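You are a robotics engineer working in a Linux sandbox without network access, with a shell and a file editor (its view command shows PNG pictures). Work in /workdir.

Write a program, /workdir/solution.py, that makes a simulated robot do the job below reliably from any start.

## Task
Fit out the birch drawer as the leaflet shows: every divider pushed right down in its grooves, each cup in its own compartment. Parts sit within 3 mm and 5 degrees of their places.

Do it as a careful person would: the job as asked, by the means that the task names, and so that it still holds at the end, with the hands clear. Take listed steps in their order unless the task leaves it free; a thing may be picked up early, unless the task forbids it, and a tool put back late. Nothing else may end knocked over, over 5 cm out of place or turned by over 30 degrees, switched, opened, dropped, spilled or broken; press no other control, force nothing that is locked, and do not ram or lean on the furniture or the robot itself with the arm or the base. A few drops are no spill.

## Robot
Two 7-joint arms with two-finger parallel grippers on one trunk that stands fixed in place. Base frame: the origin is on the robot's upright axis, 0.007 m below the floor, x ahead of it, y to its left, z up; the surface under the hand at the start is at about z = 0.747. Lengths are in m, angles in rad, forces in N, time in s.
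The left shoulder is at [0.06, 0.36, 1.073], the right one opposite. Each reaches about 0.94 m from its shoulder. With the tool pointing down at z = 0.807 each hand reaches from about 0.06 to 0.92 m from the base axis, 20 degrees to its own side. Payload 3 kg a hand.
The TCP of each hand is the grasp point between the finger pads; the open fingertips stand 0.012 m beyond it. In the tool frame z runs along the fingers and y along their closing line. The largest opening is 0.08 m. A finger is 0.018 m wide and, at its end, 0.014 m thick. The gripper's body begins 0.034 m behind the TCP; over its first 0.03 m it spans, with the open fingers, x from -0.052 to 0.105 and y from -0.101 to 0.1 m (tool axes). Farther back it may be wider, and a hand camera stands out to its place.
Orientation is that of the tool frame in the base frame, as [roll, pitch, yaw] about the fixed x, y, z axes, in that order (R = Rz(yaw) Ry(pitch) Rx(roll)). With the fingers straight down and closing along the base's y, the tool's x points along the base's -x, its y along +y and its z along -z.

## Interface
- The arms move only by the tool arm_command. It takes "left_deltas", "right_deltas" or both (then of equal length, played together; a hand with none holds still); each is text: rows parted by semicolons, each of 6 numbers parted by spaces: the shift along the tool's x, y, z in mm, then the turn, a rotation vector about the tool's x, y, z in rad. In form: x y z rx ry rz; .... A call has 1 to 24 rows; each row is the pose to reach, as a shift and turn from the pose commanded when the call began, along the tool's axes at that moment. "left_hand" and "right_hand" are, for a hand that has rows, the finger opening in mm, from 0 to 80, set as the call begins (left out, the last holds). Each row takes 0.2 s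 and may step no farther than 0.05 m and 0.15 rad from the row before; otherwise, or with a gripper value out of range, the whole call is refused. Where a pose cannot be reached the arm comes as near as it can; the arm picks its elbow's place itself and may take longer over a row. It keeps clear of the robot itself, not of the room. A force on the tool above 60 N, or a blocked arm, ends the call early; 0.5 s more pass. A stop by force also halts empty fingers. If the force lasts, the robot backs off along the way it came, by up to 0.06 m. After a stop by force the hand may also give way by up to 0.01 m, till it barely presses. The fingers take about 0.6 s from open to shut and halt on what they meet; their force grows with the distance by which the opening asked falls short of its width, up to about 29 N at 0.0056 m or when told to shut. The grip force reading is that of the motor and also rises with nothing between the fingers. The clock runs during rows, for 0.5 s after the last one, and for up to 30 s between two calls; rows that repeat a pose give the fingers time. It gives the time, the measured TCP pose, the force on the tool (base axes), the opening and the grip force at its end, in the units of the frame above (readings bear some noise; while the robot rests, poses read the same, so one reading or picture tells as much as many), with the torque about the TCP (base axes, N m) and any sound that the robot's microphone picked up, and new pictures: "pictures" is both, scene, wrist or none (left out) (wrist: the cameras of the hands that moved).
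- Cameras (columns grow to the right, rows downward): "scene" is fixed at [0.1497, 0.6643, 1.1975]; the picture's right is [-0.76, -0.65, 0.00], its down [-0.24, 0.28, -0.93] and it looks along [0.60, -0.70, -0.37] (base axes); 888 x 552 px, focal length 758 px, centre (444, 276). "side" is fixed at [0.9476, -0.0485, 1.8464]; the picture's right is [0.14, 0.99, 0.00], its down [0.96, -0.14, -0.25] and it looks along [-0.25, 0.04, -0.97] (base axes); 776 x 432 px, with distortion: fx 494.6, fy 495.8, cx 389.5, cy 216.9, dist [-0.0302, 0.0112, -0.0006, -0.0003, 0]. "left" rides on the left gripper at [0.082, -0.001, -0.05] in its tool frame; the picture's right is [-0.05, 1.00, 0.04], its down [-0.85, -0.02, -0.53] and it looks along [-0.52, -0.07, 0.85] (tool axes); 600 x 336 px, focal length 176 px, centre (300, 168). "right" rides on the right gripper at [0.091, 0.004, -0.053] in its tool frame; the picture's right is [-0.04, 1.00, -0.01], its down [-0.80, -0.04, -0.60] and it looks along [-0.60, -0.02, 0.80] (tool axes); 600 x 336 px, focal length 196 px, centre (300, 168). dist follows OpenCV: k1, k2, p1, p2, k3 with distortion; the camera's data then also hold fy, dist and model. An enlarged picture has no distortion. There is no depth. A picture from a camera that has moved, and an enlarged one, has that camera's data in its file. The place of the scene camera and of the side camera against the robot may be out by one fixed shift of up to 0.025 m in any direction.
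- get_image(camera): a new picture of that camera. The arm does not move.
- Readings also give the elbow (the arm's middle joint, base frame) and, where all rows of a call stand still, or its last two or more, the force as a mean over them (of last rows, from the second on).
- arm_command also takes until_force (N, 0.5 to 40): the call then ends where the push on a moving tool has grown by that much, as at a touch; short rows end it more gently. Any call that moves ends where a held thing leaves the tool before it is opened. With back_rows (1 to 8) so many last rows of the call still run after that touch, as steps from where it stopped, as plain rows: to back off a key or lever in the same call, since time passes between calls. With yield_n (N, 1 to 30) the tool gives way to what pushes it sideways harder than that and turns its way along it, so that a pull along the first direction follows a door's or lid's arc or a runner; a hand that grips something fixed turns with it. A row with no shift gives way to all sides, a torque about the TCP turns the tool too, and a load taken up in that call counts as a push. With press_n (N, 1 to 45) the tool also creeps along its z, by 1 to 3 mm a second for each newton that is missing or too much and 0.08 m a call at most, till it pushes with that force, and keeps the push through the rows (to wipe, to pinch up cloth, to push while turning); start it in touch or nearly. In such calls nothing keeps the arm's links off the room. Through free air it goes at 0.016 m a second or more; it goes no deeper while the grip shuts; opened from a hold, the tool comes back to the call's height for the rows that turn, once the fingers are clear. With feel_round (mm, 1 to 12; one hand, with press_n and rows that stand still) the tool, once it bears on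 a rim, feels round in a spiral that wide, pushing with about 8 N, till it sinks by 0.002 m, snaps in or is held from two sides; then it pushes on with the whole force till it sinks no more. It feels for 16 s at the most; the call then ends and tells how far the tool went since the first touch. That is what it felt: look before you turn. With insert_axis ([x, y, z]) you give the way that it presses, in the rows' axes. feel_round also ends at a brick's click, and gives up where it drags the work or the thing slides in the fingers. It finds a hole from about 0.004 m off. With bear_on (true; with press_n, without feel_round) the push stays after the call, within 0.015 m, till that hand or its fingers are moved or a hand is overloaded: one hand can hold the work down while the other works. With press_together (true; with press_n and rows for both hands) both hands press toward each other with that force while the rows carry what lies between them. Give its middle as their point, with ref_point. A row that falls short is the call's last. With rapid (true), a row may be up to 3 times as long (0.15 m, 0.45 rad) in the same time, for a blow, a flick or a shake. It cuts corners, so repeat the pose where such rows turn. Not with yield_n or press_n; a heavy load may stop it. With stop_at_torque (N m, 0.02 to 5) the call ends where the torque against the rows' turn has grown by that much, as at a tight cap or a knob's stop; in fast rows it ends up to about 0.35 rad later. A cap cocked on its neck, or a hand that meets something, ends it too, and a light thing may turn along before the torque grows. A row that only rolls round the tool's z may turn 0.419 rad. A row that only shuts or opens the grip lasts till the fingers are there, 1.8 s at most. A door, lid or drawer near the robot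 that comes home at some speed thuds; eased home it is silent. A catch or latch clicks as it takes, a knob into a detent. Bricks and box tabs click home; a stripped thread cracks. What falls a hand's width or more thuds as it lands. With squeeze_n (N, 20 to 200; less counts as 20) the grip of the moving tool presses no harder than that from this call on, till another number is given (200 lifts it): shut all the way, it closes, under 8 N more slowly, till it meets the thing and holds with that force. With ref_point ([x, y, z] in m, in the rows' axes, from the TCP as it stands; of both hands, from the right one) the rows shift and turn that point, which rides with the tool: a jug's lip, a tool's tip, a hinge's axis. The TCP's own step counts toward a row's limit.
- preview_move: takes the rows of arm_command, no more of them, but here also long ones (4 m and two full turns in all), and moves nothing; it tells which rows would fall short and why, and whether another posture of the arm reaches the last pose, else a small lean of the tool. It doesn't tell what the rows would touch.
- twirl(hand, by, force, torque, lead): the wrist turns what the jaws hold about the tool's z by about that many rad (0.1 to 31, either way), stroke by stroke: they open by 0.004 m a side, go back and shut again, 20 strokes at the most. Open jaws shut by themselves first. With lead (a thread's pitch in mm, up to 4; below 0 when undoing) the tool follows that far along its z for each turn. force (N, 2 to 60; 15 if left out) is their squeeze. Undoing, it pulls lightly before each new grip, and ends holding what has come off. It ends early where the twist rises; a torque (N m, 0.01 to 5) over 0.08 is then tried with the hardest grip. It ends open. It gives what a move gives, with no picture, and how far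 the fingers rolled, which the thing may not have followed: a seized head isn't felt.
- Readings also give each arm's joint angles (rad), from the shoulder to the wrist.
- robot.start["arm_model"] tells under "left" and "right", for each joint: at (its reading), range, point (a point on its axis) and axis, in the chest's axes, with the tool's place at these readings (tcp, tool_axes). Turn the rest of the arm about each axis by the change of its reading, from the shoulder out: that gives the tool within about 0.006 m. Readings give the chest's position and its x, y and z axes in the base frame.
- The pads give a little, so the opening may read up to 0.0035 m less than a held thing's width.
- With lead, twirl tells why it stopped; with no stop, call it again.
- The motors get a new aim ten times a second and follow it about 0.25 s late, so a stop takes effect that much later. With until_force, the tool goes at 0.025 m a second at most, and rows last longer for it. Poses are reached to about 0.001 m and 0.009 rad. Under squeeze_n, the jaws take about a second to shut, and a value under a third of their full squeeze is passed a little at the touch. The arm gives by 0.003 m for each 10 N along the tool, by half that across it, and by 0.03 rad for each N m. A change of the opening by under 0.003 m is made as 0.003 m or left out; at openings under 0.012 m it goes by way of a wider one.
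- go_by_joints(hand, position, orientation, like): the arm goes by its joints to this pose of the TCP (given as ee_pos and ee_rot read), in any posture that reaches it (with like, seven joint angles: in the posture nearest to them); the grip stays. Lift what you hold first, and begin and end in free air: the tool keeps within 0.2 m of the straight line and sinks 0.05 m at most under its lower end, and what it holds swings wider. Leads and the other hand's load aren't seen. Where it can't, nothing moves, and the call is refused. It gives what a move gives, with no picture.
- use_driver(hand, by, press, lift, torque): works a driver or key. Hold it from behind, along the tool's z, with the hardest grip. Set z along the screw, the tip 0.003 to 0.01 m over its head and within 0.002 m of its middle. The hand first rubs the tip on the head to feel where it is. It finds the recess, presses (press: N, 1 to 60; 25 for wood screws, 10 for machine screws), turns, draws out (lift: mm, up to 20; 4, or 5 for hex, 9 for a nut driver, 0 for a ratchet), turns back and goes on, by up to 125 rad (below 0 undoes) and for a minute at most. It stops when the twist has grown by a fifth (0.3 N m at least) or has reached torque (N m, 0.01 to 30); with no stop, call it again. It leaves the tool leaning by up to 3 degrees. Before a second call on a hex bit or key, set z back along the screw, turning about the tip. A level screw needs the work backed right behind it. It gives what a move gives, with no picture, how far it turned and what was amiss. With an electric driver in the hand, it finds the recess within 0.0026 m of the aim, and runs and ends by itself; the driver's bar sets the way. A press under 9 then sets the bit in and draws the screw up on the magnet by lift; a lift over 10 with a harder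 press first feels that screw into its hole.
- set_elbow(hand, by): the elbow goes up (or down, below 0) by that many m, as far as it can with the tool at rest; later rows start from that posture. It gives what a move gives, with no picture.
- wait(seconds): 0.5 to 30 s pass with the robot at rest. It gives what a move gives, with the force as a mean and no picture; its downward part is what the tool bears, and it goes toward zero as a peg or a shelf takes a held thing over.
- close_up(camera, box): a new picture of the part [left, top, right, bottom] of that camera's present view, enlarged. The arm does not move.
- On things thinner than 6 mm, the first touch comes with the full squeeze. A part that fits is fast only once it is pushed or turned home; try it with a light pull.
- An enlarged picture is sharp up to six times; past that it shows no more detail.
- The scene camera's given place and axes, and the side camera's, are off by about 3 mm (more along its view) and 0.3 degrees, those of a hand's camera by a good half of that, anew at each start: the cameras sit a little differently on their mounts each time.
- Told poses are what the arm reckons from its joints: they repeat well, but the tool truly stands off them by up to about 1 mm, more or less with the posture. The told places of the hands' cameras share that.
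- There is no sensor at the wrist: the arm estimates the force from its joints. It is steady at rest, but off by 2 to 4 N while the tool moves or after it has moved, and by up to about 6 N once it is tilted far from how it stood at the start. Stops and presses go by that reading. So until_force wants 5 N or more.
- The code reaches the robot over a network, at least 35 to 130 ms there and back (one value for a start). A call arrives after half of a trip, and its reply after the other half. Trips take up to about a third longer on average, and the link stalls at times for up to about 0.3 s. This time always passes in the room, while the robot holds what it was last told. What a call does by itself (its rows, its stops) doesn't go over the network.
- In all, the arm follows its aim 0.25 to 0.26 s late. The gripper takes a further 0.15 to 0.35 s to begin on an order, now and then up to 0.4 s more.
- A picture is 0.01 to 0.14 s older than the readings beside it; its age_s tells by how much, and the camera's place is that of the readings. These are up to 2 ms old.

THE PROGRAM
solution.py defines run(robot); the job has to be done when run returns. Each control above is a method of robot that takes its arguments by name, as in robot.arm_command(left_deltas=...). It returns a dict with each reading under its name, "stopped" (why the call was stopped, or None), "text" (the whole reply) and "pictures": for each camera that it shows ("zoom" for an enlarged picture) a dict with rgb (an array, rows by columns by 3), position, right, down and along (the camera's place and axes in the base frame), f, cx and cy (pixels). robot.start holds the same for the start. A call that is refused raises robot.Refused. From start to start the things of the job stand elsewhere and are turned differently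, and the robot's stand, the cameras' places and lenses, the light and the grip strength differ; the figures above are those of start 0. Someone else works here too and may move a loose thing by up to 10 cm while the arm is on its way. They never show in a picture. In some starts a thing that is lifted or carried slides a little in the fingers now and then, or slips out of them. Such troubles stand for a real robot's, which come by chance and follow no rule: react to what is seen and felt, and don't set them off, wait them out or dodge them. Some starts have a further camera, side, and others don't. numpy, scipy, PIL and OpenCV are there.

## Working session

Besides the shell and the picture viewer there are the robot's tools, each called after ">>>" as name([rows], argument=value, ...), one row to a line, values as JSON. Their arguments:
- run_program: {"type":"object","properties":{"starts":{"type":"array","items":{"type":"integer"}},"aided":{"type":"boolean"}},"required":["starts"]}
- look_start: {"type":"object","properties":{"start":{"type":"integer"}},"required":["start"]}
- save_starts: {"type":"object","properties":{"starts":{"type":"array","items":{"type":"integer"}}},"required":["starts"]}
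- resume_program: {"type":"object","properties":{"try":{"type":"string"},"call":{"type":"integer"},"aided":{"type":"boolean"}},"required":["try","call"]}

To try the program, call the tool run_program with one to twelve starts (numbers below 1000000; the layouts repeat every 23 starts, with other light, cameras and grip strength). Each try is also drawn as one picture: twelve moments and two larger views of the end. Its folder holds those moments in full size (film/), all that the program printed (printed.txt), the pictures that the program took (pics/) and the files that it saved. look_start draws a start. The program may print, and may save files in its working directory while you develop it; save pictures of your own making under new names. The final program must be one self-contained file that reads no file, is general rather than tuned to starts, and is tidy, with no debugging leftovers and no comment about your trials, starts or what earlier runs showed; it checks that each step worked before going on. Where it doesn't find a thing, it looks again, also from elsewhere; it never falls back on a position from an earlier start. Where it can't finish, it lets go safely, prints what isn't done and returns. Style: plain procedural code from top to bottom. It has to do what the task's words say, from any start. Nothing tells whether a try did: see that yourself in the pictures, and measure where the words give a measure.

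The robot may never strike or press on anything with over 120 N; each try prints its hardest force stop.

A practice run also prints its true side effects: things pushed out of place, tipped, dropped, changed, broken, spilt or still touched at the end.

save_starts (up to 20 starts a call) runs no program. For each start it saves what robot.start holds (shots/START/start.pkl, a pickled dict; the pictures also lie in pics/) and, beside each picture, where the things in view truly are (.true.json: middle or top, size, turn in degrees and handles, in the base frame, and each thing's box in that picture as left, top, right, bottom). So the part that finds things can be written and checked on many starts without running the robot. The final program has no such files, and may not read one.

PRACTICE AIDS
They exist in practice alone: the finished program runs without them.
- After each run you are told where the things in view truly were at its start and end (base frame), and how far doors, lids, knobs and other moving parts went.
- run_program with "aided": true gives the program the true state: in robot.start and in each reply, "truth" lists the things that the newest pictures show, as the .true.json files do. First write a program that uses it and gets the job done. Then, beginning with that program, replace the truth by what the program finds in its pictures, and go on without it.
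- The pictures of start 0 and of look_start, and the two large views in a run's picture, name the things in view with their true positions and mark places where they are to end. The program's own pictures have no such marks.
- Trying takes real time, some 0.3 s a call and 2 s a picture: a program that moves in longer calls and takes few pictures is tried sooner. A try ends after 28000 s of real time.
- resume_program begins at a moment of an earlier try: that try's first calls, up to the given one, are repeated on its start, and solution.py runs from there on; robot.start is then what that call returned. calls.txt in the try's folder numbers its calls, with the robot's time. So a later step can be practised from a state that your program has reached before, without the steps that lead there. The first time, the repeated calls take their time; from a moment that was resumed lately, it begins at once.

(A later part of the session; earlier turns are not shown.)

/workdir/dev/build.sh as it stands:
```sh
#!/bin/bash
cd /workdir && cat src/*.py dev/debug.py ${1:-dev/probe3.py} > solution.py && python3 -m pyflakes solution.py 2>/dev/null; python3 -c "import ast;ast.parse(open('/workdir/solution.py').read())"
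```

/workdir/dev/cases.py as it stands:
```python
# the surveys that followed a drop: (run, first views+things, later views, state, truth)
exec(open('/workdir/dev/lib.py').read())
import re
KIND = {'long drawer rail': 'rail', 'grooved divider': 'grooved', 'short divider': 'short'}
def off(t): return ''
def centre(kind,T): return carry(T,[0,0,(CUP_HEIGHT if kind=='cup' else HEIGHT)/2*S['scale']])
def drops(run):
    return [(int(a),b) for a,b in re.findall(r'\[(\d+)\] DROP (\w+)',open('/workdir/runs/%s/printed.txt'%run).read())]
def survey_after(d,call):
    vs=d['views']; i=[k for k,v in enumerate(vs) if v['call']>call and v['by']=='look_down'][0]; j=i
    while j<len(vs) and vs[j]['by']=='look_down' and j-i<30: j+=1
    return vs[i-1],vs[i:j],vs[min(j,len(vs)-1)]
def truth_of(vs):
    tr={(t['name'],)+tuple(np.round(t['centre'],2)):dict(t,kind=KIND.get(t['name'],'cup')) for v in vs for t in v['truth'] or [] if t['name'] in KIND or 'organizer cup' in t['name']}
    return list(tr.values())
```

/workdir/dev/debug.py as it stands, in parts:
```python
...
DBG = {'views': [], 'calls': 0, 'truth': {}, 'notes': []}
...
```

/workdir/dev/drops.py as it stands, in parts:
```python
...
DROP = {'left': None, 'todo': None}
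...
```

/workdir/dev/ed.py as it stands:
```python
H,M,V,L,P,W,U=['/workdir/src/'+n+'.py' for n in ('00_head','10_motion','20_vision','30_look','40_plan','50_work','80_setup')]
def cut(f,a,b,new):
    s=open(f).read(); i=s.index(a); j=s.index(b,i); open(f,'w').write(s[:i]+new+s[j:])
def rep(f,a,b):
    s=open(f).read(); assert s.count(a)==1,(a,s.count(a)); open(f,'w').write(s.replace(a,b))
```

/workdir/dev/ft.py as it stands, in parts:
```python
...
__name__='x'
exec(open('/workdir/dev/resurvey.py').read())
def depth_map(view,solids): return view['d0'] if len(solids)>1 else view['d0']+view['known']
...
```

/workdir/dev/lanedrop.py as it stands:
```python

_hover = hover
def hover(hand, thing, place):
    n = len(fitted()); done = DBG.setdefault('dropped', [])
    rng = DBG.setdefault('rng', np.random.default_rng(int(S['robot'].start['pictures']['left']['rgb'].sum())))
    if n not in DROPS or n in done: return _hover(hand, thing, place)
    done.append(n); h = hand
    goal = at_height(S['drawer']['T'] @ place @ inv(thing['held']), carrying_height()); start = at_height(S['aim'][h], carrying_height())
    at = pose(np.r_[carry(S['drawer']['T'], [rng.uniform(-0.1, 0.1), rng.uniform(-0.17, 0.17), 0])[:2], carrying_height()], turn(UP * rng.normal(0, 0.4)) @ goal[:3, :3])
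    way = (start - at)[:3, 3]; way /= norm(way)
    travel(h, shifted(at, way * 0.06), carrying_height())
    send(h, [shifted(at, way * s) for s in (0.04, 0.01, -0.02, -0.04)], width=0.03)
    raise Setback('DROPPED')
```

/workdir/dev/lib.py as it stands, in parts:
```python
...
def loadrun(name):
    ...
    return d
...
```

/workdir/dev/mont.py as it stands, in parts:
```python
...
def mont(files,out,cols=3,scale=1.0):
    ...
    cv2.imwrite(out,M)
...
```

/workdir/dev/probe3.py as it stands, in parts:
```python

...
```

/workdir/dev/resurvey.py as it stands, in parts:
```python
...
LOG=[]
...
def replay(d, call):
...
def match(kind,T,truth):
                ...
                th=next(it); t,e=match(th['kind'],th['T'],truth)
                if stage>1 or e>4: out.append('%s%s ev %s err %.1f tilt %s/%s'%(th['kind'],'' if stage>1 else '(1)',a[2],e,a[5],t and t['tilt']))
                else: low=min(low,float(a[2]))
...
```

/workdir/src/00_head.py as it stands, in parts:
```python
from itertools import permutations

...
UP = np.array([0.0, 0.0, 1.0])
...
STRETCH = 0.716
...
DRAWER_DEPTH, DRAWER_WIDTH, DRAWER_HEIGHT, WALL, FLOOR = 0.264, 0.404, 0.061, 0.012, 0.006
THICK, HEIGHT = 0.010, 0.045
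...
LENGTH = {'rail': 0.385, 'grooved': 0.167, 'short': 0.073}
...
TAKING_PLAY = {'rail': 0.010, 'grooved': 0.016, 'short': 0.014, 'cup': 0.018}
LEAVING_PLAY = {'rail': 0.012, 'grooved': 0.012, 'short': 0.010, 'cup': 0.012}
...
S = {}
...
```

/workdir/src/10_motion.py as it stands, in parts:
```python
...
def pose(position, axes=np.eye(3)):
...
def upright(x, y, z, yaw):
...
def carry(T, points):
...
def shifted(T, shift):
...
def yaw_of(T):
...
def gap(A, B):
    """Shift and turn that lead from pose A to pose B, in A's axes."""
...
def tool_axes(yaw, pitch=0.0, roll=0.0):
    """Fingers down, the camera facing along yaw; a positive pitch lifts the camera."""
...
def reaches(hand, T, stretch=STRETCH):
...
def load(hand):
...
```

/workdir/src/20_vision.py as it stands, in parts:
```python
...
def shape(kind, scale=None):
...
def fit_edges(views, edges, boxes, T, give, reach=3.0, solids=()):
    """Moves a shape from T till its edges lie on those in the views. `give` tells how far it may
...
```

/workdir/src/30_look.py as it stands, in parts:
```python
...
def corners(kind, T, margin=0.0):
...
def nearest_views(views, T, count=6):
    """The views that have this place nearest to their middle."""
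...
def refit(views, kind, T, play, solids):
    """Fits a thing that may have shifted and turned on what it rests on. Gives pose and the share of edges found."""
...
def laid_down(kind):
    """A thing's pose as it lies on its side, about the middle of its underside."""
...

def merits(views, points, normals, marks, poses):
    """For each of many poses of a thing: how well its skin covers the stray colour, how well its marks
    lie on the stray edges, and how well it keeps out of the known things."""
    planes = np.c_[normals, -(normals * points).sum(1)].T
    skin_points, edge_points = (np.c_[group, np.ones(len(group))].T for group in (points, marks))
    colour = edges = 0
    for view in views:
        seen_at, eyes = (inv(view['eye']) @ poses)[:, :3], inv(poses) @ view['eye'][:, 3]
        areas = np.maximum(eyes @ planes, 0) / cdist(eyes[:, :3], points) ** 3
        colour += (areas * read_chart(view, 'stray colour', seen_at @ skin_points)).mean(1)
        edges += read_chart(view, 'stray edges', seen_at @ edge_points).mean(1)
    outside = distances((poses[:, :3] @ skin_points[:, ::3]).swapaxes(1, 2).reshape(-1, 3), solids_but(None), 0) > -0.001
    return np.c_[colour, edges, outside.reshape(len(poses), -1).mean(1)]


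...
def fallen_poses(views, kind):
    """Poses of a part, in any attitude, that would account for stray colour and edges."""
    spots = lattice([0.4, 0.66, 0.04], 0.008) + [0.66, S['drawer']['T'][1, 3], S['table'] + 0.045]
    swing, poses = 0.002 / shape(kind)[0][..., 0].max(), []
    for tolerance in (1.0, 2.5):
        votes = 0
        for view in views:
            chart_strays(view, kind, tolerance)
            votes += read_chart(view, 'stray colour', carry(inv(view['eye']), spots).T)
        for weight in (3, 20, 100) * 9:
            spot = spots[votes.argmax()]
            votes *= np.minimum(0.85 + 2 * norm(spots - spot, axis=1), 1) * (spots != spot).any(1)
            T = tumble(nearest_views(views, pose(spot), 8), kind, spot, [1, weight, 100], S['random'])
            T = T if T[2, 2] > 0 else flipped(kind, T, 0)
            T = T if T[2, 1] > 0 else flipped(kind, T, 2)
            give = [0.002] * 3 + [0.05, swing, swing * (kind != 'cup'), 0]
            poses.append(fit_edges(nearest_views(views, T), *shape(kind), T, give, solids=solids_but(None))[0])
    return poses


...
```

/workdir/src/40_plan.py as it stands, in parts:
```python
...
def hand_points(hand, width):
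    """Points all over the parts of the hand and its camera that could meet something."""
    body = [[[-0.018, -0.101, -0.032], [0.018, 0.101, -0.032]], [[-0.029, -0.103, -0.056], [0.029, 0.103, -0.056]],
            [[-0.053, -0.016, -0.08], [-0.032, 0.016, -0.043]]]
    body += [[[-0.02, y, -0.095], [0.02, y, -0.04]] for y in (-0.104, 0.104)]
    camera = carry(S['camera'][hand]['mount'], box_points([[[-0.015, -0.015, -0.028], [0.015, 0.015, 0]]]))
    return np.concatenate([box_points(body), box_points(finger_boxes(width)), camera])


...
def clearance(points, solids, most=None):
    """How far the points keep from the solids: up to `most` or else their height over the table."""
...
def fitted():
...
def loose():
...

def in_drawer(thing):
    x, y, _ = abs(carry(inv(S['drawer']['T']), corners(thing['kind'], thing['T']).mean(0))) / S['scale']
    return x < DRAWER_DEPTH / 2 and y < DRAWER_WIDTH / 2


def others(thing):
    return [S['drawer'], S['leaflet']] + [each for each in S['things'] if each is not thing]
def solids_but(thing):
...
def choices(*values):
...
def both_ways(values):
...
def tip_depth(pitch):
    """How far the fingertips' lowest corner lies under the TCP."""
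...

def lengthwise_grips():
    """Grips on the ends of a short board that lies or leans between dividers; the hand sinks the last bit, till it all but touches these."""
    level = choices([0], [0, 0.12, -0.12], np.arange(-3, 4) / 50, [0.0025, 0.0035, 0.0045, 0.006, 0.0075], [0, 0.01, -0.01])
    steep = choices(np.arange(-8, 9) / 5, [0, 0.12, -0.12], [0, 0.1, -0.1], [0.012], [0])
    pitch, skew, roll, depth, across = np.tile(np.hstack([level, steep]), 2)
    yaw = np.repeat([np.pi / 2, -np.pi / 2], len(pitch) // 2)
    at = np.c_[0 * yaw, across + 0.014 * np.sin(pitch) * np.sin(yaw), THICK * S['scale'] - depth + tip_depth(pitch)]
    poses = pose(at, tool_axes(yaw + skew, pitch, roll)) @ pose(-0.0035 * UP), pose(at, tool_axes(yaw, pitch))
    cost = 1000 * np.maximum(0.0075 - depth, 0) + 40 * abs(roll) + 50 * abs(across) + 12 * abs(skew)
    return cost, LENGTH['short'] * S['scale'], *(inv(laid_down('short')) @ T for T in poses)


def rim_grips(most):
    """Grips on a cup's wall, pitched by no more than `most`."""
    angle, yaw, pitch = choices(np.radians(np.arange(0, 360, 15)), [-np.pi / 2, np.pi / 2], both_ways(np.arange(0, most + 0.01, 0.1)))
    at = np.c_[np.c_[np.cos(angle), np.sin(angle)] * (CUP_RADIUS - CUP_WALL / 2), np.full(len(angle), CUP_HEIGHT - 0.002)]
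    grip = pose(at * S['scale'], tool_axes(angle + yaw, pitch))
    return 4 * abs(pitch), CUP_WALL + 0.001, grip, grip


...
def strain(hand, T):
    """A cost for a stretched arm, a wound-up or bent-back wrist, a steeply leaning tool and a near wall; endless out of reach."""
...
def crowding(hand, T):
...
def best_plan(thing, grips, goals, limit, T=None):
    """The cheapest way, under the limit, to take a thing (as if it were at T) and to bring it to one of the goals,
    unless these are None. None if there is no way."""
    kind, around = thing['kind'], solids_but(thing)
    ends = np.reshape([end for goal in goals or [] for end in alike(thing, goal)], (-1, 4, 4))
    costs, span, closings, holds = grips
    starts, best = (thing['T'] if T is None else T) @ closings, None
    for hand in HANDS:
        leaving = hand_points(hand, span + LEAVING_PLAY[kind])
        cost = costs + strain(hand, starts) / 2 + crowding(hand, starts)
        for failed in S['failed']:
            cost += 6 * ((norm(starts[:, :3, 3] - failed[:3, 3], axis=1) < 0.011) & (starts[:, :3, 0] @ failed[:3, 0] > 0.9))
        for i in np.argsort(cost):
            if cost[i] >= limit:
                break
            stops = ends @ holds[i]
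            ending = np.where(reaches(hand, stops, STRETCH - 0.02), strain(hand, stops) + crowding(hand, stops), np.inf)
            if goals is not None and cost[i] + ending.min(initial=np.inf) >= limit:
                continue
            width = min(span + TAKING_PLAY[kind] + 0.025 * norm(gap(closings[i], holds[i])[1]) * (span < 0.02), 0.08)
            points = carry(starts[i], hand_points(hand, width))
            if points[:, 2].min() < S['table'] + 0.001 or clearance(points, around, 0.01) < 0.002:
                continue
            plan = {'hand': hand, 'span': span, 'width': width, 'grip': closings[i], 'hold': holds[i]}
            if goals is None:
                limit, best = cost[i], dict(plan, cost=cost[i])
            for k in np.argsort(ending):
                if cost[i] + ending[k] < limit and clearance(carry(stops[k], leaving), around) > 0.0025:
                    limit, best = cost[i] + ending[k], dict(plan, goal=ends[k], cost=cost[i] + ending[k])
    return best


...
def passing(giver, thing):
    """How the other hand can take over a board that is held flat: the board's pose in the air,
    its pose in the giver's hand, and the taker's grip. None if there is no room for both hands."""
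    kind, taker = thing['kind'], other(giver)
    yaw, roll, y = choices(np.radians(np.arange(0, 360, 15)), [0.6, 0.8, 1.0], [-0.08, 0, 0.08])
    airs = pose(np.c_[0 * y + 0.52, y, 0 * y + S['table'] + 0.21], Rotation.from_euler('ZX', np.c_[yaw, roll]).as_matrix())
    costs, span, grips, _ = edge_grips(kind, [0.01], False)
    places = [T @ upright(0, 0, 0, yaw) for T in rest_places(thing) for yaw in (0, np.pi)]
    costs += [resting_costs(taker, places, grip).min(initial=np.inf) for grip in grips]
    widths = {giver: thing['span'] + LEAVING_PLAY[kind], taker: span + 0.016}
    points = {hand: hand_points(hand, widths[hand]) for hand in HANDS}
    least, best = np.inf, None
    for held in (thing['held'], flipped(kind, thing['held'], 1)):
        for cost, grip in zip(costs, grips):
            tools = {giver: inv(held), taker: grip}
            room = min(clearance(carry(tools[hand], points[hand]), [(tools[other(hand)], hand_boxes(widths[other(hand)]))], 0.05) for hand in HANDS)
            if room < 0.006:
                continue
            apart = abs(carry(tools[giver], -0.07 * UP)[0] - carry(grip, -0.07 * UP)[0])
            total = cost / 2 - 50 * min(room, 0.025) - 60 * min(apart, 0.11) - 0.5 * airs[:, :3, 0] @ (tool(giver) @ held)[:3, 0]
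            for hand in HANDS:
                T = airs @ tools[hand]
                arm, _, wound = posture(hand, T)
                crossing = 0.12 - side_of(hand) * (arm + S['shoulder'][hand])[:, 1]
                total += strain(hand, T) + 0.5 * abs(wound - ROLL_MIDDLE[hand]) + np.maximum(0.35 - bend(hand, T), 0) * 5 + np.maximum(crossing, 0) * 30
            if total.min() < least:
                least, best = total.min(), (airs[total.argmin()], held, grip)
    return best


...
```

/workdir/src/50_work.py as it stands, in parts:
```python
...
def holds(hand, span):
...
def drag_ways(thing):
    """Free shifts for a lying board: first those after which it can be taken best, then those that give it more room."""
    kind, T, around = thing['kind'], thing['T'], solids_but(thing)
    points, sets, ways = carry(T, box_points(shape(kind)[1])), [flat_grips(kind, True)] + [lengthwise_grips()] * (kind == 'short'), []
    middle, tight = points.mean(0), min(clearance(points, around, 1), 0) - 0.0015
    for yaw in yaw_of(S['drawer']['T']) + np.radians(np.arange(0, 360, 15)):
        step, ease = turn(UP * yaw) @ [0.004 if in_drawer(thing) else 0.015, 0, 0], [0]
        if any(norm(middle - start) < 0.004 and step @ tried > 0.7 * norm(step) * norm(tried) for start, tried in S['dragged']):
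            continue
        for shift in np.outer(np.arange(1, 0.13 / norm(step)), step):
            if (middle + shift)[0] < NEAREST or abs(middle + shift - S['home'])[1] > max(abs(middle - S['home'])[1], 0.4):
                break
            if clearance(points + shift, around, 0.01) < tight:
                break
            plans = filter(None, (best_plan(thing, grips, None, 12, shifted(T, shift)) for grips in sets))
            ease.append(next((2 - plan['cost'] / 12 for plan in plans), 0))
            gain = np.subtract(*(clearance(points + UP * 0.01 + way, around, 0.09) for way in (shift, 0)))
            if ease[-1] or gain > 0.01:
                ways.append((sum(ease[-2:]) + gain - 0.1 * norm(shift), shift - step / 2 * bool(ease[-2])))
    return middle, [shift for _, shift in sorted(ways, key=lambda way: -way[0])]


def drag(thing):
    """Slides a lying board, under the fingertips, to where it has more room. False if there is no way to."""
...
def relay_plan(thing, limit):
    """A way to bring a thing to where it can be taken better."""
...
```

```bash
cd /workdir; cat > /tmp/e.py <<'E'
exec(open('/workdir/dev/ed.py').read())
cut(P,'def lengthwise_grips():','def rim_grips(','''def lengthwise_grips():
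    """Grips on the ends of a short board that lies or leans between dividers; the hand sinks the last bit by touch."""
    level = choices([0], [0, 0.12, -0.12], np.arange(-3, 4) / 50, np.arange(5) / 1000, [0, 0.01, -0.01])
    steep = choices(np.arange(-8, 9) / 5, [0, 0.12, -0.12], [0, 0.1, -0.1], [0.01], [0])
    pitch, skew, roll, depth, across = np.tile(np.hstack([level, steep]), 2)
    yaw = np.repeat([np.pi / 2, -np.pi / 2], len(pitch) // 2)
    at = np.c_[0 * yaw, across + 0.018 * np.sin(pitch) * np.sin(yaw), THICK * S['scale'] - depth + tip_depth(pitch)]
    poses = pose(at, tool_axes(yaw + skew, pitch, roll)), pose(at, tool_axes(yaw, pitch)) @ pose(0.004 * UP)
    cost = 1200 * np.maximum(0.004 - depth, 0) + 40 * abs(roll) + 50 * abs(across) + 12 * abs(skew)
    return cost, LENGTH['short'] * S['scale'], *(inv(laid_down('short')) @ T for T in poses)


''')
rep(P,"body += [[[-0.02, y, -0.095], [0.02, y, -0.04]] for y in (-0.104, 0.104)]","body += [[[-0.02, y, -0.095], [0.02, y, -0.05]] for y in (-0.104, 0.104)]")
rep(P,'''        leaving = hand_points(hand, span + LEAVING_PLAY[kind])
''','''        body = cache(partial(hand_points, hand))
''')
rep(P,'''            width = min(span + TAKING_PLAY[kind] + 0.025 * norm(gap(closings[i], holds[i])[1]) * (span < 0.02), 0.08)
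            points = carry(starts[i], hand_points(hand, width))
            if points[:, 2].min() < S['table'] + 0.001 or clearance(points, around, 0.01) < 0.002:
                continue
            plan = {'hand': hand, 'span': span, 'width': width, 'grip': closings[i], 'hold': holds[i]}
''','''            points = carry(starts[i], body(widths[i]))
            if points[:, 2].min() < S['table'] + 0.001 or any(clearance(points, [each], 0.01) < margin for each in around):
                continue
            plan = {'hand': hand, 'span': span, 'width': widths[i], 'grip': closings[i], 'hold': holds[i]}
''')
rep(P,"clearance(carry(stops[k], leaving), around)","clearance(carry(stops[k], body(span + LEAVING_PLAY[kind])), around)")
rep(P,'''    starts, best = (thing['T'] if T is None else T) @ closings, None
''','''    starts, best = (thing['T'] if T is None else T) @ closings, None
    widths = np.minimum(span + TAKING_PLAY[kind] + 0.025 * norm((closings - holds)[:, :3, 1], axis=1) * (span < 0.02), 0.08).round(4)
    margin = 0.0003 if span > 0.06 and kind == 'short' else 0.002
''')
rep(P,'''            stops = ends @ holds[i]
            ending = np.where(reaches(hand, stops, STRETCH - 0.02), strain(hand, stops) + crowding(hand, stops), np.inf)
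            if goals is not None and cost[i] + ending.min(initial=np.inf) >= limit:
                continue
''','')
rep(P,'''                limit, best = cost[i], dict(plan, cost=cost[i])
''','''                limit, best = cost[i], dict(plan, cost=cost[i])
            stops = ends @ holds[i]
            ending = np.where(reaches(hand, stops, STRETCH - 0.02), strain(hand, stops) + crowding(hand, stops), np.inf)
''')
rep(H,"from itertools import","from functools import cache, partial\nfrom itertools import")
rep(P,'''def in_drawer(thing):
    x, y, _ = abs(carry(inv(S['drawer']['T']), corners(thing['kind'], thing['T']).mean(0))) / S['scale']
    return x < DRAWER_DEPTH / 2 and y < DRAWER_WIDTH / 2


''','')
rep(L,'''def merits(''','''def in_drawer(kind, T):
    x, y, _ = abs(carry(inv(S['drawer']['T']), corners(kind, T).mean(0))) / S['scale']
    return x < DRAWER_DEPTH / 2 and y < DRAWER_WIDTH / 2


def merits(''')
rep(L,'''            poses.append(fit_edges(nearest_views(views, T), *shape(kind), T, give, solids=solids_but(None))[0])
''','''            T = fit_edges(nearest_views(views, T), *shape(kind), T, give, solids=solids_but(None))[0]
            x, y, z = corners(kind, T).mean(0)
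            if kind != 'cup' and in_drawer(kind, T) and z < floor + 0.013:
                T = refit(views, kind, upright(x, y, floor, yaw_of(T)) @ laid_down(kind), 0.003, solids_but(None))[0]
            poses.append(T)
''')
rep(L,"    swing, poses = 0.002 / shape(kind)[0][..., 0].max(), []","    floor, swing, poses = S['table'] + FLOOR * S['scale'], 0.002 / shape(kind)[0][..., 0].max(), []")
s=open(W).read().replace("in_drawer(thing)","in_drawer(thing['kind'], thing['T'])"); open(W,'w').write(s)
rep(W,"[0.004 if in_drawer(thing['kind'], thing['T']) else 0.015","[0.002 if in_drawer(kind, T) else 0.015")
rep(W,"if in_drawer(thing['kind'], thing['T']) and not (kind","if in_drawer(kind, thing['T']) and not (kind")
rep(P,'''    yaw, roll, y = choices(np.radians(np.arange(0, 360, 15)), [0.6, 0.8, 1.0], [-0.08, 0, 0.08])
    airs = pose(np.c_[0 * y + 0.52, y, 0 * y + S['table'] + 0.21], Rotation.from_euler('ZX', np.c_[yaw, roll]).as_matrix())
''','''    yaw, pitch, roll, y = choices(np.radians(np.arange(0, 360, 15)), both_ways([0, 0.4 * (kind == 'short')]), [0.6, 0.8, 1.0], [-0.08, 0, 0.08])
    airs = pose(np.c_[0 * y + 0.52, y, 0 * y + S['table'] + 0.21], Rotation.from_euler('ZYX', np.c_[yaw, pitch, roll]).as_matrix())
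''')
rep(P,"total = cost / 2 - 50","total = cost / 2 + 5 * abs(pitch) - 50")
E
python3 /tmp/e.py; cat > dev/lane2.py <<'E'
__name__='x'
exec(open('/workdir/dev/resurvey.py').read())
class Go(Exception): pass
def park(h): raise Go()
for a in sys.argv[1:]:
    run,call=a.split(':'); d=loadrun(run); views,truth=replay(d,int(call)); S['dragged']=[]; S['failed']=[]
    t=[t for t in loose() if t['kind']=='short' and in_drawer('short',t['T'])][0]
    D = inv(S['drawer']['T']) @ t['T']; t0=time.time(); p = relay_plan(t, 14)
    print(a,'s %.3f'%S['scale'],[x[2] for x in LOG if x[0]=='   found'][-1],'err %.1f'%match('short',t['T'],truth)[1], (carry(D, UP * 0.0225) * 1000).round(), D[:3, 0].round(2), D[:3, 1].round(2), p and (round(float(p['cost']), 1), round(float(p['span']),3)), '%.0fs' % (time.time() - t0), flush=True)
    if not p:
        try: drag(t); print('      no drag', len(drag_ways(t)[1]))
        except Go:
            print('     ',*LOG[-1]); t['T'] = shifted(t['T'], S['dragged'][-1][1]); p = relay_plan(t, 14)
            print('      then', p and (round(float(p['cost']), 1), round(float(p['span']),3)), '%.0fs' % (time.time() - t0), flush=True)
    elif 'goal' not in p:
        t.update(held=inv(p['hold']),span=p['span']); tool=lambda h: t['T']@p['hold']
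        w=passing(p['hand'],t); print('      pass', w and (w[0][:3,0],w[2][:3,3]))
E
export OMP_NUM_THREADS=1; python3 dev/lane2.py 049_start213:250 049_start213:530 049_start213:752 > /tmp/l1.txt 2>&1 & python3 dev/lane2.py 049_start215:420 049_start216:212 > /tmp/l2.txt 2>&1; wait; cat /tmp/l1.txt /tmp/l2.txt; grep -h SETBACK runs/049_start21[356]/printed.txt | cut -c1-20 | tr '\n' ' '; python3 --version
```

```text
049_start213:250 s 1.006 0.37 err 1.4 [ -60. -168.   43.] [-0.  0.  1.] [-0.4   0.92 -0.  ] (2.0, 0.045) 0s
      pass (array([0.4605, 0.7977, 0.3894]), array([-0.0221,  0.    ,  0.0353]))
049_start213:530 s 1.006 0.32 err 1.1 [ -63. -166.   11.] [1.   0.01 0.  ] [-0. -0.  1.] None 0s
      drag right [0.0295 0.0096 0.    ] 0.0 90 0.0 0.04
      then (5.0, 0.073) 23s
049_start213:752 s 1.006 0.31 err 1.6 [   6. -148.   11.] [-1.  0. -0.] [-0.  0.  1.] None 1s
      drag left [-0.0333 -0.0109  0.    ] 0.0 90 0.0 -0.04
      then (5.0, 0.073) 25s
049_start215:420 s 1.065 0.38 err 0.4 [ -49. -177.   12.] [-1.   -0.05  0.  ] [ 0. -0.  1.] None 0s
      drag right [0.0248 0.0031 0.    ] -0.24 270 0.0 0.04
      then (0.2, 0.078) 24s
049_start216:212 s 1.041 0.39 err 0.7 [-76.  -8.  11.] [-1. -0. -0.] [-0. -0.  1.] None 1s
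      drag right [ 0.049  -0.0003  0.    ] 0.0 180 0.0 -0.04
      then (7.4, 0.076) 29s
[178] SETBACK [('gro [248] SETBACK [('sho [322] SETBACK [('sho [398] SETBACK [('sho [529] SETBACK [('sho [229] SETBACK [('bir [419] SETBACK [('bir [487] SETBACK [('bir [554] SETBACK [('bir [621] SETBACK [('bir [689] SETBACK [('bir [756] SETBACK [('bir [823] SETBACK [('bir [208] SETBACK [('bir [280] SETBACK [('bir [350] SETBACK [('bir [420] SETBACK [('bir [490] SETBACK [('bir [560] SETBACK [('bir [631] SETBACK [('bir Python 3.13.15
```

```bash
cd /workdir; cat > /tmp/e.py <<'E'
exec(open('/workdir/dev/ed.py').read())
rep(W,"norm(middle - start) < 0.004 and","norm(middle - start) < 0.3 * norm(tried) and")
E
python3 /tmp/e.py
cat > dev/cupdrop.py <<'E'

_leaflet, _take2 = leaflet, take
def leaflet(): return _leaflet()[:5] + _leaflet()[12:]
def take(thing, plan):
    ok = _take2(thing, plan); n = len(fitted()); done = DBG.setdefault('early', [])
    if ok and n in EARLY and n not in done: done.append(n); DROP['left'] = DROP['rng'].uniform(0.04, 0.3)
    return ok
E
(cat dev/drops.py dev/lanedrop.py dev/cupdrop.py dev/probe3.py; echo "KINDS, EARLY, DROPS, NSTEPS, SURVEYS = [], [5,7], [6], 8, 8") > /tmp/pd.py; dev/build.sh /tmp/pd.py
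```

```text
(no output)
```

>>> run_program(starts=[218,230,231,232,233,234], aided=true)

```text
start 218: the program ran to its end; ended at 1170 s after 621 calls; force stops 0; side effects: none; picture: runs/050_start218/film.png
truly, at the start (base frame, m): birch drawer middle [0.706, 0.026, 0.779], turned -96.0 degrees; long drawer rail middle [0.913, 0.08, 0.777], turned 77.0 degrees; grooved divider middle [0.693, 0.471, 0.777], turned 173.0 degrees; grooved divider middle [0.687, 0.424, 0.777], turned 173.0 degrees; grooved divider middle [0.681, 0.376, 0.777], turned 173.0 degrees; grooved divider middle [0.675, 0.329, 0.777], turned 173.0 degrees; short divider middle [0.579, -0.249, 0.777], turned -95.0 degrees; short divider middle [0.622, -0.256, 0.777], turned -94.0 degrees; short divider middle [0.668, -0.257, 0.777], turned -95.0 degrees; short divider middle [0.712, -0.261, 0.777], turned -95.0 degrees; short divider middle [0.757, -0.265, 0.777], turned -95.0 degrees; short divider middle [0.801, -0.28, 0.777], turned -96.0 degrees; short divider middle [0.846, -0.273, 0.777], turned -95.0 degrees; white organizer cup middle [0.868, -0.378, 0.78], turned -92.0 degrees; blue organizer cup middle [0.712, -0.382, 0.78], turned -167.0 degrees; red organizer cup middle [0.632, -0.348, 0.78], turned -102.0 degrees
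truly, at the end (base frame, m): birch drawer middle [0.703, 0.03, 0.779], turned -97.0 degrees; long drawer rail middle [0.753, 0.025, 0.777], turned 83.0 degrees; grooved divider middle [0.648, -0.089, 0.777], turned 174.0 degrees; grooved divider middle [0.658, -0.007, 0.777], turned 174.0 degrees; grooved divider middle [0.668, 0.076, 0.777], turned 174.0 degrees; grooved divider middle [0.677, 0.159, 0.777], turned 174.0 degrees; short divider middle [0.579, -0.249, 0.777], turned -95.0 degrees; short divider middle [0.622, -0.256, 0.777], turned -94.0 degrees; short divider middle [0.668, -0.257, 0.777], turned -95.0 degrees; short divider middle [0.712, -0.261, 0.777], turned -95.0 degrees; short divider middle [0.757, -0.265, 0.777], turned -95.0 degrees; short divider middle [0.796, -0.279, 0.777], turned -95.0 degrees; short divider middle [0.852, -0.179, 0.771], turned -94.0 degrees; white organizer cup middle [0.813, 0.185, 0.786], turned -62.0 degrees; blue organizer cup middle [0.804, 0.102, 0.786], turned -53.0 degrees; red organizer cup middle [0.794, 0.019, 0.786], turned -104.0 degrees

start 230: the program ran to its end; ended at 1095 s after 558 calls; force stops 0; side effects: none; picture: runs/050_start230/film.png
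truly, at the start (base frame, m): birch drawer middle [0.682, 0.014, 0.775], turned -88.0 degrees; long drawer rail middle [0.849, 0.003, 0.773], turned 94.0 degrees; grooved divider middle [0.729, 0.385, 0.773], turned -169.0 degrees; grooved divider middle [0.737, 0.344, 0.773], turned -169.0 degrees; grooved divider middle [0.745, 0.303, 0.773], turned -169.0 degrees; grooved divider middle [0.753, 0.262, 0.773], turned -169.0 degrees; short divider middle [0.554, -0.254, 0.773], turned -101.0 degrees; short divider middle [0.592, -0.261, 0.773], turned -101.0 degrees; short divider middle [0.63, -0.269, 0.773], turned -101.0 degrees; short divider middle [0.668, -0.276, 0.773], turned -101.0 degrees; short divider middle [0.707, -0.284, 0.773], turned -101.0 degrees; short divider middle [0.745, -0.291, 0.773], turned -101.0 degrees; short divider middle [0.783, -0.298, 0.773], turned -101.0 degrees; white organizer cup middle [0.654, -0.386, 0.776], turned -106.0 degrees; blue organizer cup middle [0.944, -0.441, 0.776], turned -52.0 degrees; red organizer cup middle [0.798, -0.437, 0.776], turned -105.0 degrees
truly, at the end (base frame, m): birch drawer middle [0.677, 0.014, 0.775], turned -89.0 degrees; long drawer rail middle [0.721, 0.016, 0.773], turned 91.0 degrees; grooved divider middle [0.64, 0.122, 0.773], turned -178.0 degrees; grooved divider middle [0.642, 0.049, 0.773], turned -179.0 degrees; grooved divider middle [0.644, -0.023, 0.773], turned -178.0 degrees; grooved divider middle [0.645, -0.095, 0.773], turned -178.0 degrees; short divider middle [0.554, -0.254, 0.773], turned -101.0 degrees; short divider middle [0.589, -0.261, 0.773], turned -101.0 degrees; short divider middle [0.635, -0.228, 0.772], turned -103.0 degrees; short divider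 middle [0.668, -0.276, 0.773], turned -101.0 degrees; short divider middle [0.707, -0.284, 0.773], turned -101.0 degrees; short divider middle [0.745, -0.291, 0.773], turned -101.0 degrees; short divider middle [0.783, -0.298, 0.773], turned -101.0 degrees; white organizer cup middle [0.753, 0.161, 0.781], turned -27.0 degrees; blue organizer cup middle [0.755, 0.089, 0.781], turned -131.0 degrees; red organizer cup middle [0.757, 0.016, 0.781], turned -22.0 degrees

start 231: the program ran to its end; ended at 894 s after 770 calls; force stops 51, the hardest at 163 N; side effects: pressed on porch wall with the arm or base; picture: runs/050_start231/film.png
truly, at the start (base frame, m): birch drawer middle [0.692, -0.081, 0.772], turned -101.0 degrees; long drawer rail middle [0.9, -0.136, 0.77], turned 90.0 degrees; grooved divider middle [0.757, 0.333, 0.77], turned 165.0 degrees; grooved divider middle [0.745, 0.286, 0.77], turned 165.0 degrees; grooved divider middle [0.732, 0.239, 0.77], turned 165.0 degrees; grooved divider middle [0.719, 0.192, 0.77], turned 165.0 degrees; short divider middle [0.538, -0.353, 0.77], turned -100.0 degrees; short divider middle [0.585, -0.344, 0.77], turned -101.0 degrees; short divider middle [0.629, -0.353, 0.77], turned -101.0 degrees; short divider middle [0.674, -0.362, 0.77], turned -101.0 degrees; short divider middle [0.718, -0.371, 0.77], turned -101.0 degrees; short divider middle [0.759, -0.393, 0.77], turned -101.0 degrees; short divider middle [0.807, -0.389, 0.77], turned -101.0 degrees; white organizer cup middle [0.885, -0.509, 0.773], turned -124.0 degrees; blue organizer cup middle [0.756, -0.498, 0.773], turned -47.0 degrees; red organizer cup middle [0.638, -0.481, 0.773], turned -141.0 degrees
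truly, at the end (base frame, m): birch drawer middle [0.692, -0.081, 0.772], turned -101.0 degrees; long drawer rail middle [0.9, -0.136, 0.77], turned 90.0 degrees; grooved divider middle [0.757, 0.333, 0.77], turned 165.0 degrees; grooved divider middle [0.745, 0.286, 0.77], turned 165.0 degrees; grooved divider middle [0.732, 0.239, 0.77], turned 165.0 degrees; grooved divider middle [0.719, 0.192, 0.77], turned 165.0 degrees; short divider middle [0.538, -0.353, 0.77], turned -100.0 degrees; short divider middle [0.585, -0.344, 0.77], turned -101.0 degrees; short divider middle [0.629, -0.353, 0.77], turned -101.0 degrees; short divider middle [0.674, -0.362, 0.77], turned -101.0 degrees; short divider middle [0.718, -0.371, 0.77], turned -101.0 degrees; short divider middle [0.759, -0.393, 0.77], turned -101.0 degrees; short divider middle [0.807, -0.389, 0.77], turned -101.0 degrees; white organizer cup middle [0.885, -0.509, 0.773], turned -124.0 degrees; blue organizer cup middle [0.756, -0.498, 0.773], turned -47.0 degrees; red organizer cup middle [0.638, -0.481, 0.773], turned -141.0 degrees

start 232: the program ran to its end; ended at 1306 s after 721 calls; force stops 0; side effects: none; picture: runs/050_start232/film.png
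truly, at the start (base frame, m): birch drawer middle [0.63, -0.035, 0.775], turned -91.0 degrees; long drawer rail middle [0.873, 0.006, 0.773], turned 88.0 degrees; grooved divider middle [0.705, 0.36, 0.773], turned 155.0 degrees; grooved divider middle [0.686, 0.319, 0.773], turned 155.0 degrees; grooved divider middle [0.668, 0.278, 0.773], turned -25.0 degrees; grooved divider middle [0.649, 0.237, 0.773], turned -25.0 degrees; short divider middle [0.551, -0.33, 0.773], turned -94.0 degrees; short divider middle [0.593, -0.333, 0.773], turned -94.0 degrees; short divider middle [0.634, -0.34, 0.773], turned -94.0 degrees; short divider middle [0.677, -0.338, 0.773], turned -94.0 degrees; short divider middle [0.719, -0.34, 0.773], turned -94.0 degrees; short divider middle [0.761, -0.337, 0.773], turned -94.0 degrees; short divider middle [0.803, -0.346, 0.773], turned -94.0 degrees; white organizer cup middle [0.648, -0.429, 0.775], turned -104.0 degrees; blue organizer cup middle [0.731, -0.498, 0.775], turned 107.0 degrees; red organizer cup middle [0.862, -0.449, 0.775], turned -101.0 degrees
truly, at the end (base frame, m): birch drawer middle [0.624, -0.034, 0.775], turned -91.0 degrees; long drawer rail middle [0.671, -0.034, 0.773], turned 89.0 degrees; grooved divider middle [0.584, -0.15, 0.773], turned 179.0 degrees; grooved divider middle [0.585, -0.072, 0.773], turned 179.0 degrees; grooved divider middle [0.586, 0.006, 0.773], turned -1.0 degrees; grooved divider middle [0.588, 0.084, 0.773], turned -1.0 degrees; short divider middle [0.551, -0.33, 0.773], turned -94.0 degrees; short divider middle [0.593, -0.333, 0.773], turned -94.0 degrees; short divider middle [0.634, -0.34, 0.773], turned -94.0 degrees; short divider middle [0.677, -0.337,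 0.773], turned -94.0 degrees; short divider middle [0.719, -0.34, 0.773], turned -94.0 degrees; short divider middle [0.761, -0.337, 0.773], turned -94.0 degrees; short divider middle [0.803, -0.346, 0.773], turned -94.0 degrees; white organizer cup middle [0.371, -0.24, 0.773], turned -89.0 degrees; blue organizer cup middle [0.731, -0.498, 0.775], turned 107.0 degrees; red organizer cup middle [0.862, -0.449, 0.775], turned -101.0 degrees

start 233: the program ran to its end; ended at 1114 s after 583 calls; force stops 0; side effects: none; picture: runs/050_start233/film.png
truly, at the start (base frame, m): birch drawer middle [0.667, -0.056, 0.765], turned 89.0 degrees; long drawer rail middle [0.86, 0.047, 0.763], turned 93.0 degrees; grooved divider middle [0.653, 0.315, 0.763], turned 178.0 degrees; grooved divider middle [0.652, 0.272, 0.763], turned 178.0 degrees; grooved divider middle [0.651, 0.228, 0.763], turned 178.0 degrees; grooved divider middle [0.649, 0.185, 0.763], turned 178.0 degrees; short divider middle [0.531, -0.316, 0.763], turned -92.0 degrees; short divider middle [0.573, -0.31, 0.763], turned -92.0 degrees; short divider middle [0.614, -0.303, 0.763], turned -92.0 degrees; short divider middle [0.653, -0.313, 0.763], turned -92.0 degrees; short divider middle [0.694, -0.315, 0.763], turned -92.0 degrees; short divider middle [0.735, -0.323, 0.763], turned -91.0 degrees; short divider middle [0.775, -0.318, 0.763], turned -92.0 degrees; white organizer cup middle [0.765, -0.447, 0.766], turned -123.0 degrees; blue organizer cup middle [0.891, -0.329, 0.766], turned 24.0 degrees; red organizer cup middle [0.604, -0.437, 0.766], turned -91.0 degrees
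truly, at the end (base frame, m): birch drawer middle [0.668, -0.054, 0.765], turned 89.0 degrees; long drawer rail middle [0.622, -0.054, 0.763], turned 89.0 degrees; grooved divider middle [0.708, 0.057, 0.763], turned 179.0 degrees; grooved divider middle [0.707, -0.018, 0.763], turned 179.0 degrees; grooved divider middle [0.705, -0.093, 0.763], turned 179.0 degrees; grooved divider middle [0.704, -0.168, 0.763], turned -1.0 degrees; short divider middle [0.531, -0.316, 0.763], turned -92.0 degrees; short divider middle [0.573, -0.31, 0.763], turned -92.0 degrees; short divider middle [0.614, -0.303, 0.763], turned -92.0 degrees; short divider middle [0.653, -0.313, 0.763], turned -92.0 degrees; short divider middle [0.694, -0.315, 0.763], turned -92.0 degrees; short divider middle [0.735, -0.323, 0.763], turned -91.0 degrees; short divider middle [0.775, -0.318, 0.763], turned -92.0 degrees; white organizer cup middle [0.583, -0.202, 0.771], turned -87.0 degrees; blue organizer cup middle [0.584, -0.128, 0.771], turned -159.0 degrees; red organizer cup middle [0.584, -0.054, 0.771], turned -60.0 degrees

start 234: the program ran to its end; ended at 1470 s after 855 calls; force stops 0; side effects: none; picture: runs/050_start234/film.png
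truly, at the start (base frame, m): birch drawer middle [0.668, -0.221, 0.768], turned -94.0 degrees; long drawer rail middle [0.856, -0.26, 0.766], turned 81.0 degrees; grooved divider middle [0.848, 0.181, 0.766], turned 154.0 degrees; grooved divider middle [0.829, 0.14, 0.766], turned 154.0 degrees; grooved divider middle [0.816, 0.097, 0.766], turned 155.0 degrees; grooved divider middle [0.79, 0.059, 0.766], turned 154.0 degrees; short divider middle [0.536, -0.476, 0.766], turned -104.0 degrees; short divider middle [0.578, -0.479, 0.766], turned -103.0 degrees; short divider middle [0.617, -0.496, 0.766], turned -104.0 degrees; short divider middle [0.658, -0.507, 0.766], turned -104.0 degrees; short divider middle [0.699, -0.517, 0.766], turned -104.0 degrees; short divider middle [0.739, -0.528, 0.766], turned -104.0 degrees; short divider middle [0.779, -0.541, 0.766], turned -106.0 degrees; white organizer cup middle [0.842, -0.599, 0.769], turned -78.0 degrees; blue organizer cup middle [0.646, -0.656, 0.769], turned -162.0 degrees; red organizer cup middle [0.516, -0.569, 0.769], turned -23.0 degrees
truly, at the end (base frame, m): birch drawer middle [0.667, -0.222, 0.768], turned -94.0 degrees; long drawer rail middle [0.714, -0.225, 0.766], turned 86.0 degrees; grooved divider middle [0.621, -0.336, 0.766], turned -4.0 degrees; grooved divider middle [0.625, -0.258, 0.768], turned 176.0 degrees; grooved divider middle [0.632, -0.18, 0.767], turned 176.0 degrees; grooved divider middle [0.637, -0.102, 0.766], turned 176.0 degrees; short divider middle [0.536, -0.476, 0.766], turned -104.0 degrees; short divider middle [0.578, -0.479, 0.766], turned -103.0 degrees; short divider middle [0.617, -0.496, 0.766], turned -104.0 degrees; short divider middle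 [0.658, -0.507, 0.766], turned -104.0 degrees; short divider middle [0.699, -0.517, 0.766], turned -104.0 degrees; short divider middle [0.739, -0.528, 0.766], turned -103.0 degrees; short divider middle [0.775, -0.558, 0.766], turned -104.0 degrees; white organizer cup middle [0.711, 0.363, 0.026], turned 44.0 degrees; blue organizer cup middle [0.758, -0.15, 0.775], turned -104.0 degrees; red organizer cup middle [0.763, -0.072, 0.775], turned 36.0 degrees
```

```bash
cd /workdir; head -24 runs/050_start231/printed.txt | cut -c1-230; cat dev/jt.py; head -40 runs/050_start231/calls.txt | cut -c1-110 | tail -32
```

```text
[2] calib left 0.9775280898876404 [-1.19  1.1   0.05 -0.39 -1.5   0.11]
[4] REPLY stopped in row 3 (right hand): the force on the tool passed its limit at 161 N (the readings are from after the stop); the commanded pose is now the measured one the right forearm leant on something, up to 27 N | stopped
[5] calib right 1.0 [-1.66 -0.59  2.33  0.22  2.74  3.42]
[6] REPLY stopped in row 2 (right hand): the force on the tool passed its limit at 82 N (the readings are from after the stop); the commanded pose is now the measured one stopped in row 2 (right hand): the force on the tool passed
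[9] REPLY stopped in row 2 (right hand): the force on the tool passed its limit at 80 N (the readings are from after the stop); the commanded pose is now the measured one stopped in row 2 (right hand): the force on the tool passed
[11] drawer [691.66 -81.24 738.59] -10.733686701237813 435.5792220976258
[14] REPLY stopped in row 2 (right hand): the force on the tool passed its limit at 76 N (the readings are from after the stop); the commanded pose is now the measured one stopped in row 2 (right hand): the force on the tool passe
[15] wall -13.5 0.885 0.18 0.18
[16] REPLY stopped in row 2 (right hand): the force on the tool passed its limit at 91 N (the readings are from after the stop); the commanded pose is now the measured one stopped in row 2 (right hand): the force on the tool passe
[19] REPLY stopped in row 2 (right hand): the force on the tool passed its limit at 75 N (the readings are from after the stop); the commanded pose is now the measured one stopped in row 2 (right hand): the force on the tool passe
[22] REPLY stopped in row 2 (right hand): the force on the tool passed its limit at 94 N (the readings are from after the stop); the commanded pose is now the measured one stopped in row 2 (right hand): the force on the tool passe
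[25] REPLY stopped in row 2 (right hand): the force on the tool passed its limit at 76 N (the readings are from after the stop); the commanded pose is now the measured one stopped in row 2 (right hand): the force on the tool passe
[28] REPLY stopped in row 2 (right hand): the force on the tool passed its limit at 78 N (the readings are from after the stop); the commanded pose is now the measured one stopped in row 2 (right hand): the force on the tool passe
[31] REPLY stopped in row 2 (right hand): the force on the tool passed its limit at 95 N (the readings are from after the stop); the commanded pose is now the measured one stopped in row 2 (right hand): the force on the tool passe
[35] REPLY stopped in row 2 (right hand): the force on the tool passed its limit at 74 N (the readings are from after the stop); the commanded pose is now the measured one stopped in row 2 (right hand): the force on the tool passe
[37] REPLY stopped in row 2 (right hand): the force on the tool passed its limit at 88 N (the readings are from after the stop); the commanded pose is now the measured one stopped in row 2 (right hand): the force on the tool passe
[39] REPLY stopped in row 2 (right hand): the force on the tool passed its limit at 77 N (the readings are from after the stop); the commanded pose is now the measured one stopped in row 2 (right hand): the force on the tool passe
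[41] REPLY stopped in row 2 (right hand): the force on the tool passed its limit at 94 N (the readings are from after the stop); the commanded pose is now the measured one stopped in row 2 (right hand): the force on the tool passe
[43] REPLY stopped in row 2 (right hand): the force on the tool passed its limit at 77 N (the readings are from after the stop); the commanded pose is now the measured one stopped in row 2 (right hand): the force on the tool passe
[45] REPLY stopped in row 2 (right hand): the force on the tool passed its limit at 89 N (the readings are from after the stop); the commanded pose is now the measured one stopped in row 2 (right hand): the force on the tool passe
[47] REPLY stopped in row 2 (right hand): the force on the tool passed its limit at 72 N (the readings are from after the stop); the commanded pose is now the measured one stopped in row 2 (right hand): the force on the tool passe
[49]    follow [ 0.   -0.26  0.    0.   -0.    1.15] 0.50
[49] leaflet 0.27 [ 953.17 -151.02  744.89] -7.931632391135766
[49]    found rail 0.43 [ 899.55 -136.09  745.06] 90 0 [0.45 0.09]
exec(open('/workdir/dev/lib.py').read())
d=loadrun(sys.argv[1]); h=sys.argv[2]; np.set_printoptions(precision=2)
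for c,name,kw,r,st in d['trace']:
    if int(sys.argv[3])<=c<=int(sys.argv[4]) and (h+'_deltas' in kw or kw.get('hand')==h):
        print(c,name[:5],[s for s in st if s not in('send','move','travel','raise_elbow')][-1][:9],np.array(r[h+'_ee_pos']),np.array(r[h+'_joint angles']),np.array(r[h+'_elbow']),(r['stopped'] or '')[:30], r['text'].split('\n')[0][:80] if name=='set_elbow' else '')
9 15.8 s arm_command
10 18.4 s arm_command
11 18.5 s get_image
12 21.1 s arm_command
13 23.1 s arm_command
14 24.0 s arm_command
15 24.1 s get_image
16 25.1 s arm_command
17 28.1 s arm_command
18 28.2 s close_up
19 29.2 s arm_command
20 31.4 s arm_command
21 31.4 s close_up
22 32.4 s arm_command
23 34.6 s arm_command
24 34.7 s close_up
25 35.7 s arm_command
26 38.3 s arm_command
27 38.3 s close_up
28 39.3 s arm_command
29 41.5 s arm_command
30 41.6 s close_up
31 42.6 s arm_command
32 44.8 s arm_command
33 44.9 s close_up
34 46.5 s arm_command
35 47.5 s arm_command
36 47.6 s close_up
37 48.5 s arm_command
38 48.6 s close_up
39 49.5 s arm_command
40 49.6 s close_up
```

```bash
cd /workdir; python3 dev/jt.py 050_start231 right 1 9; python3 - <<'E'
import pickle,numpy as np
d=pickle.load(open('/workdir/runs/050_start231/data.pkl','rb'))
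for c,name,kw,r,st in d['trace'][:4]:
    print(c,name,{k:(v if not isinstance(v,str) else v[:200]) for k,v in kw.items()}); print('   ',r['right_ee_pos'],r['right_ee_rot'],r['right_elbow'],r['right_joint angles'],r['right_force'])
E
ls runs/050_start231/film | head -20
```

```text
3 set_e straighte [ 0.39 -0.92  1.  ] [-0.6   0.43 -0.5   1.73  0.23  1.04 -1.19] [ 0.2  -0.5   1.33]  time_s: 4.5
1 arm_command {'left_hand': 80.0, 'left_deltas': '25.39390 31.39676 11.30639 -0.00012 0.08750 0.00005; 50.78780 62.79352 22.61279 -0.00024 0.17500 0.00010; 76.18170 94.19028 33.91918 -0.00035 0.26250 0.00014; 101.57560 125.58705 45.22558 -0.00045 0.3'}
    [0.3878, -0.9251, 0.9984] [-3.14, 0.002, 3.141] [0.216, -0.496, 1.3259] [-0.466, 0.469, -0.672, 1.73, 0.33, 1.056, -1.25] [-0.8, 0.3, -0.4]
3 set_elbow {'hand': 'right', 'by': 0.2}
    [0.3908, -0.9231, 0.9987] [-3.138, 0.0, -3.138] [0.2, -0.5042, 1.3311] [-0.602, 0.428, -0.503, 1.733, 0.234, 1.037, -1.19] [-0.5, 0.7, 1.4]
4 arm_command {'right_hand': 80.0, 'right_deltas': '-4.14483 41.69878 1.83522 -0.00008 0.04680 -0.00008; -8.28966 83.39755 3.67043 -0.00016 0.09360 -0.00015; -12.43448 125.09633 5.50565 -0.00024 0.14040 -0.00023; -16.57931 166.79510 7.34087 -0.00032 0.'}
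    [0.3933, -0.8738, 0.9963] [-3.14, -0.056, -3.138] [0.1859, -0.476, 1.351] [-0.503, 0.318, -0.522, 1.89, 0.127, 1.005, -1.079] [-0.6, 0.5, 0.7]
6 arm_command {'right_deltas': '-6.28175 40.32516 1.06778 -0.00015 -0.00509 0.00033; -12.56350 80.65032 2.13555 -0.00029 -0.01018 0.00066; -18.84525 120.97548 3.20333 -0.00044 -0.01527 0.00099; -25.12700 161.30065 4.27110 -0.00059 -'}
    [0.3888, -0.8677, 0.9973] [3.088, -0.061, 3.108] [0.1859, -0.478, 1.35] [-0.515, 0.321, -0.52, 1.869, 0.155, 1.075, -1.063] [0.4, -3.8, 1.0]
00_0s.png
01_42s.png
02_100s.png
03_142s.png
04_199s.png
05_276s.png
06_368s.png
07_486s.png
08_649s.png
09_738s.png
10_843s.png
11_894s.pngTraceback (most recent call last):
  File "/workdir/dev/jt.py", line 5, in <module>
    print(c,name[:5],[s for s in st if s not in('send','move','travel','raise_elbow')][-1][:9],np.array(r[h+'_ee_pos']),np.array(r[h+'_joint angles']),np.array(r[h+'_elbow']),(r['stopped'] or '')[:30], r['text'].split('\n')[0][:80] if name=='set_elbow' else '')
                     ~~~~~~~~~~~~~~~~~~~~~~~~~~~~~~~~~~~~~~~~~~~~~~~~~~~~~~~~~~~~~~~~~^^^^
IndexError: list index out of range
```

```bash
cd /workdir; ls runs/050_start231 runs/050_start231/pics | head -20; python3 - <<'E'
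import cv2,glob,sys
sys.path.insert(0,'/workdir/dev')
from mont import mont
fs=['/workdir/runs/050_start231/film/00_0s.png']+sorted(glob.glob('/workdir/runs/050_start231/pics/*.png'))[:5]
print(fs)
ims=[cv2.imread(f) for f in fs]
ims=[cv2.resize(i,(600,336),interpolation=cv2.INTER_AREA) for i in ims]
mont(ims,'/workdir/dev/a.png',2)
E
```

```text
runs/050_start231:
calls.txt
data.pkl
film
film.png
pics
printed.txt
solution.py

runs/050_start231/pics:
000_left.json
000_left.png
000_right.json
000_right.png
000_scene.json
000_scene.png
000_side.json
000_side.png
002_zoom.json
002_zoom.png
['/workdir/runs/050_start231/film/00_0s.png', '/workdir/runs/050_start231/pics/000_left.png', '/workdir/runs/050_start231/pics/000_right.png', '/workdir/runs/050_start231/pics/000_scene.png', '/workdir/runs/050_start231/pics/000_side.png', '/workdir/runs/050_start231/pics/002_zoom.png']
```

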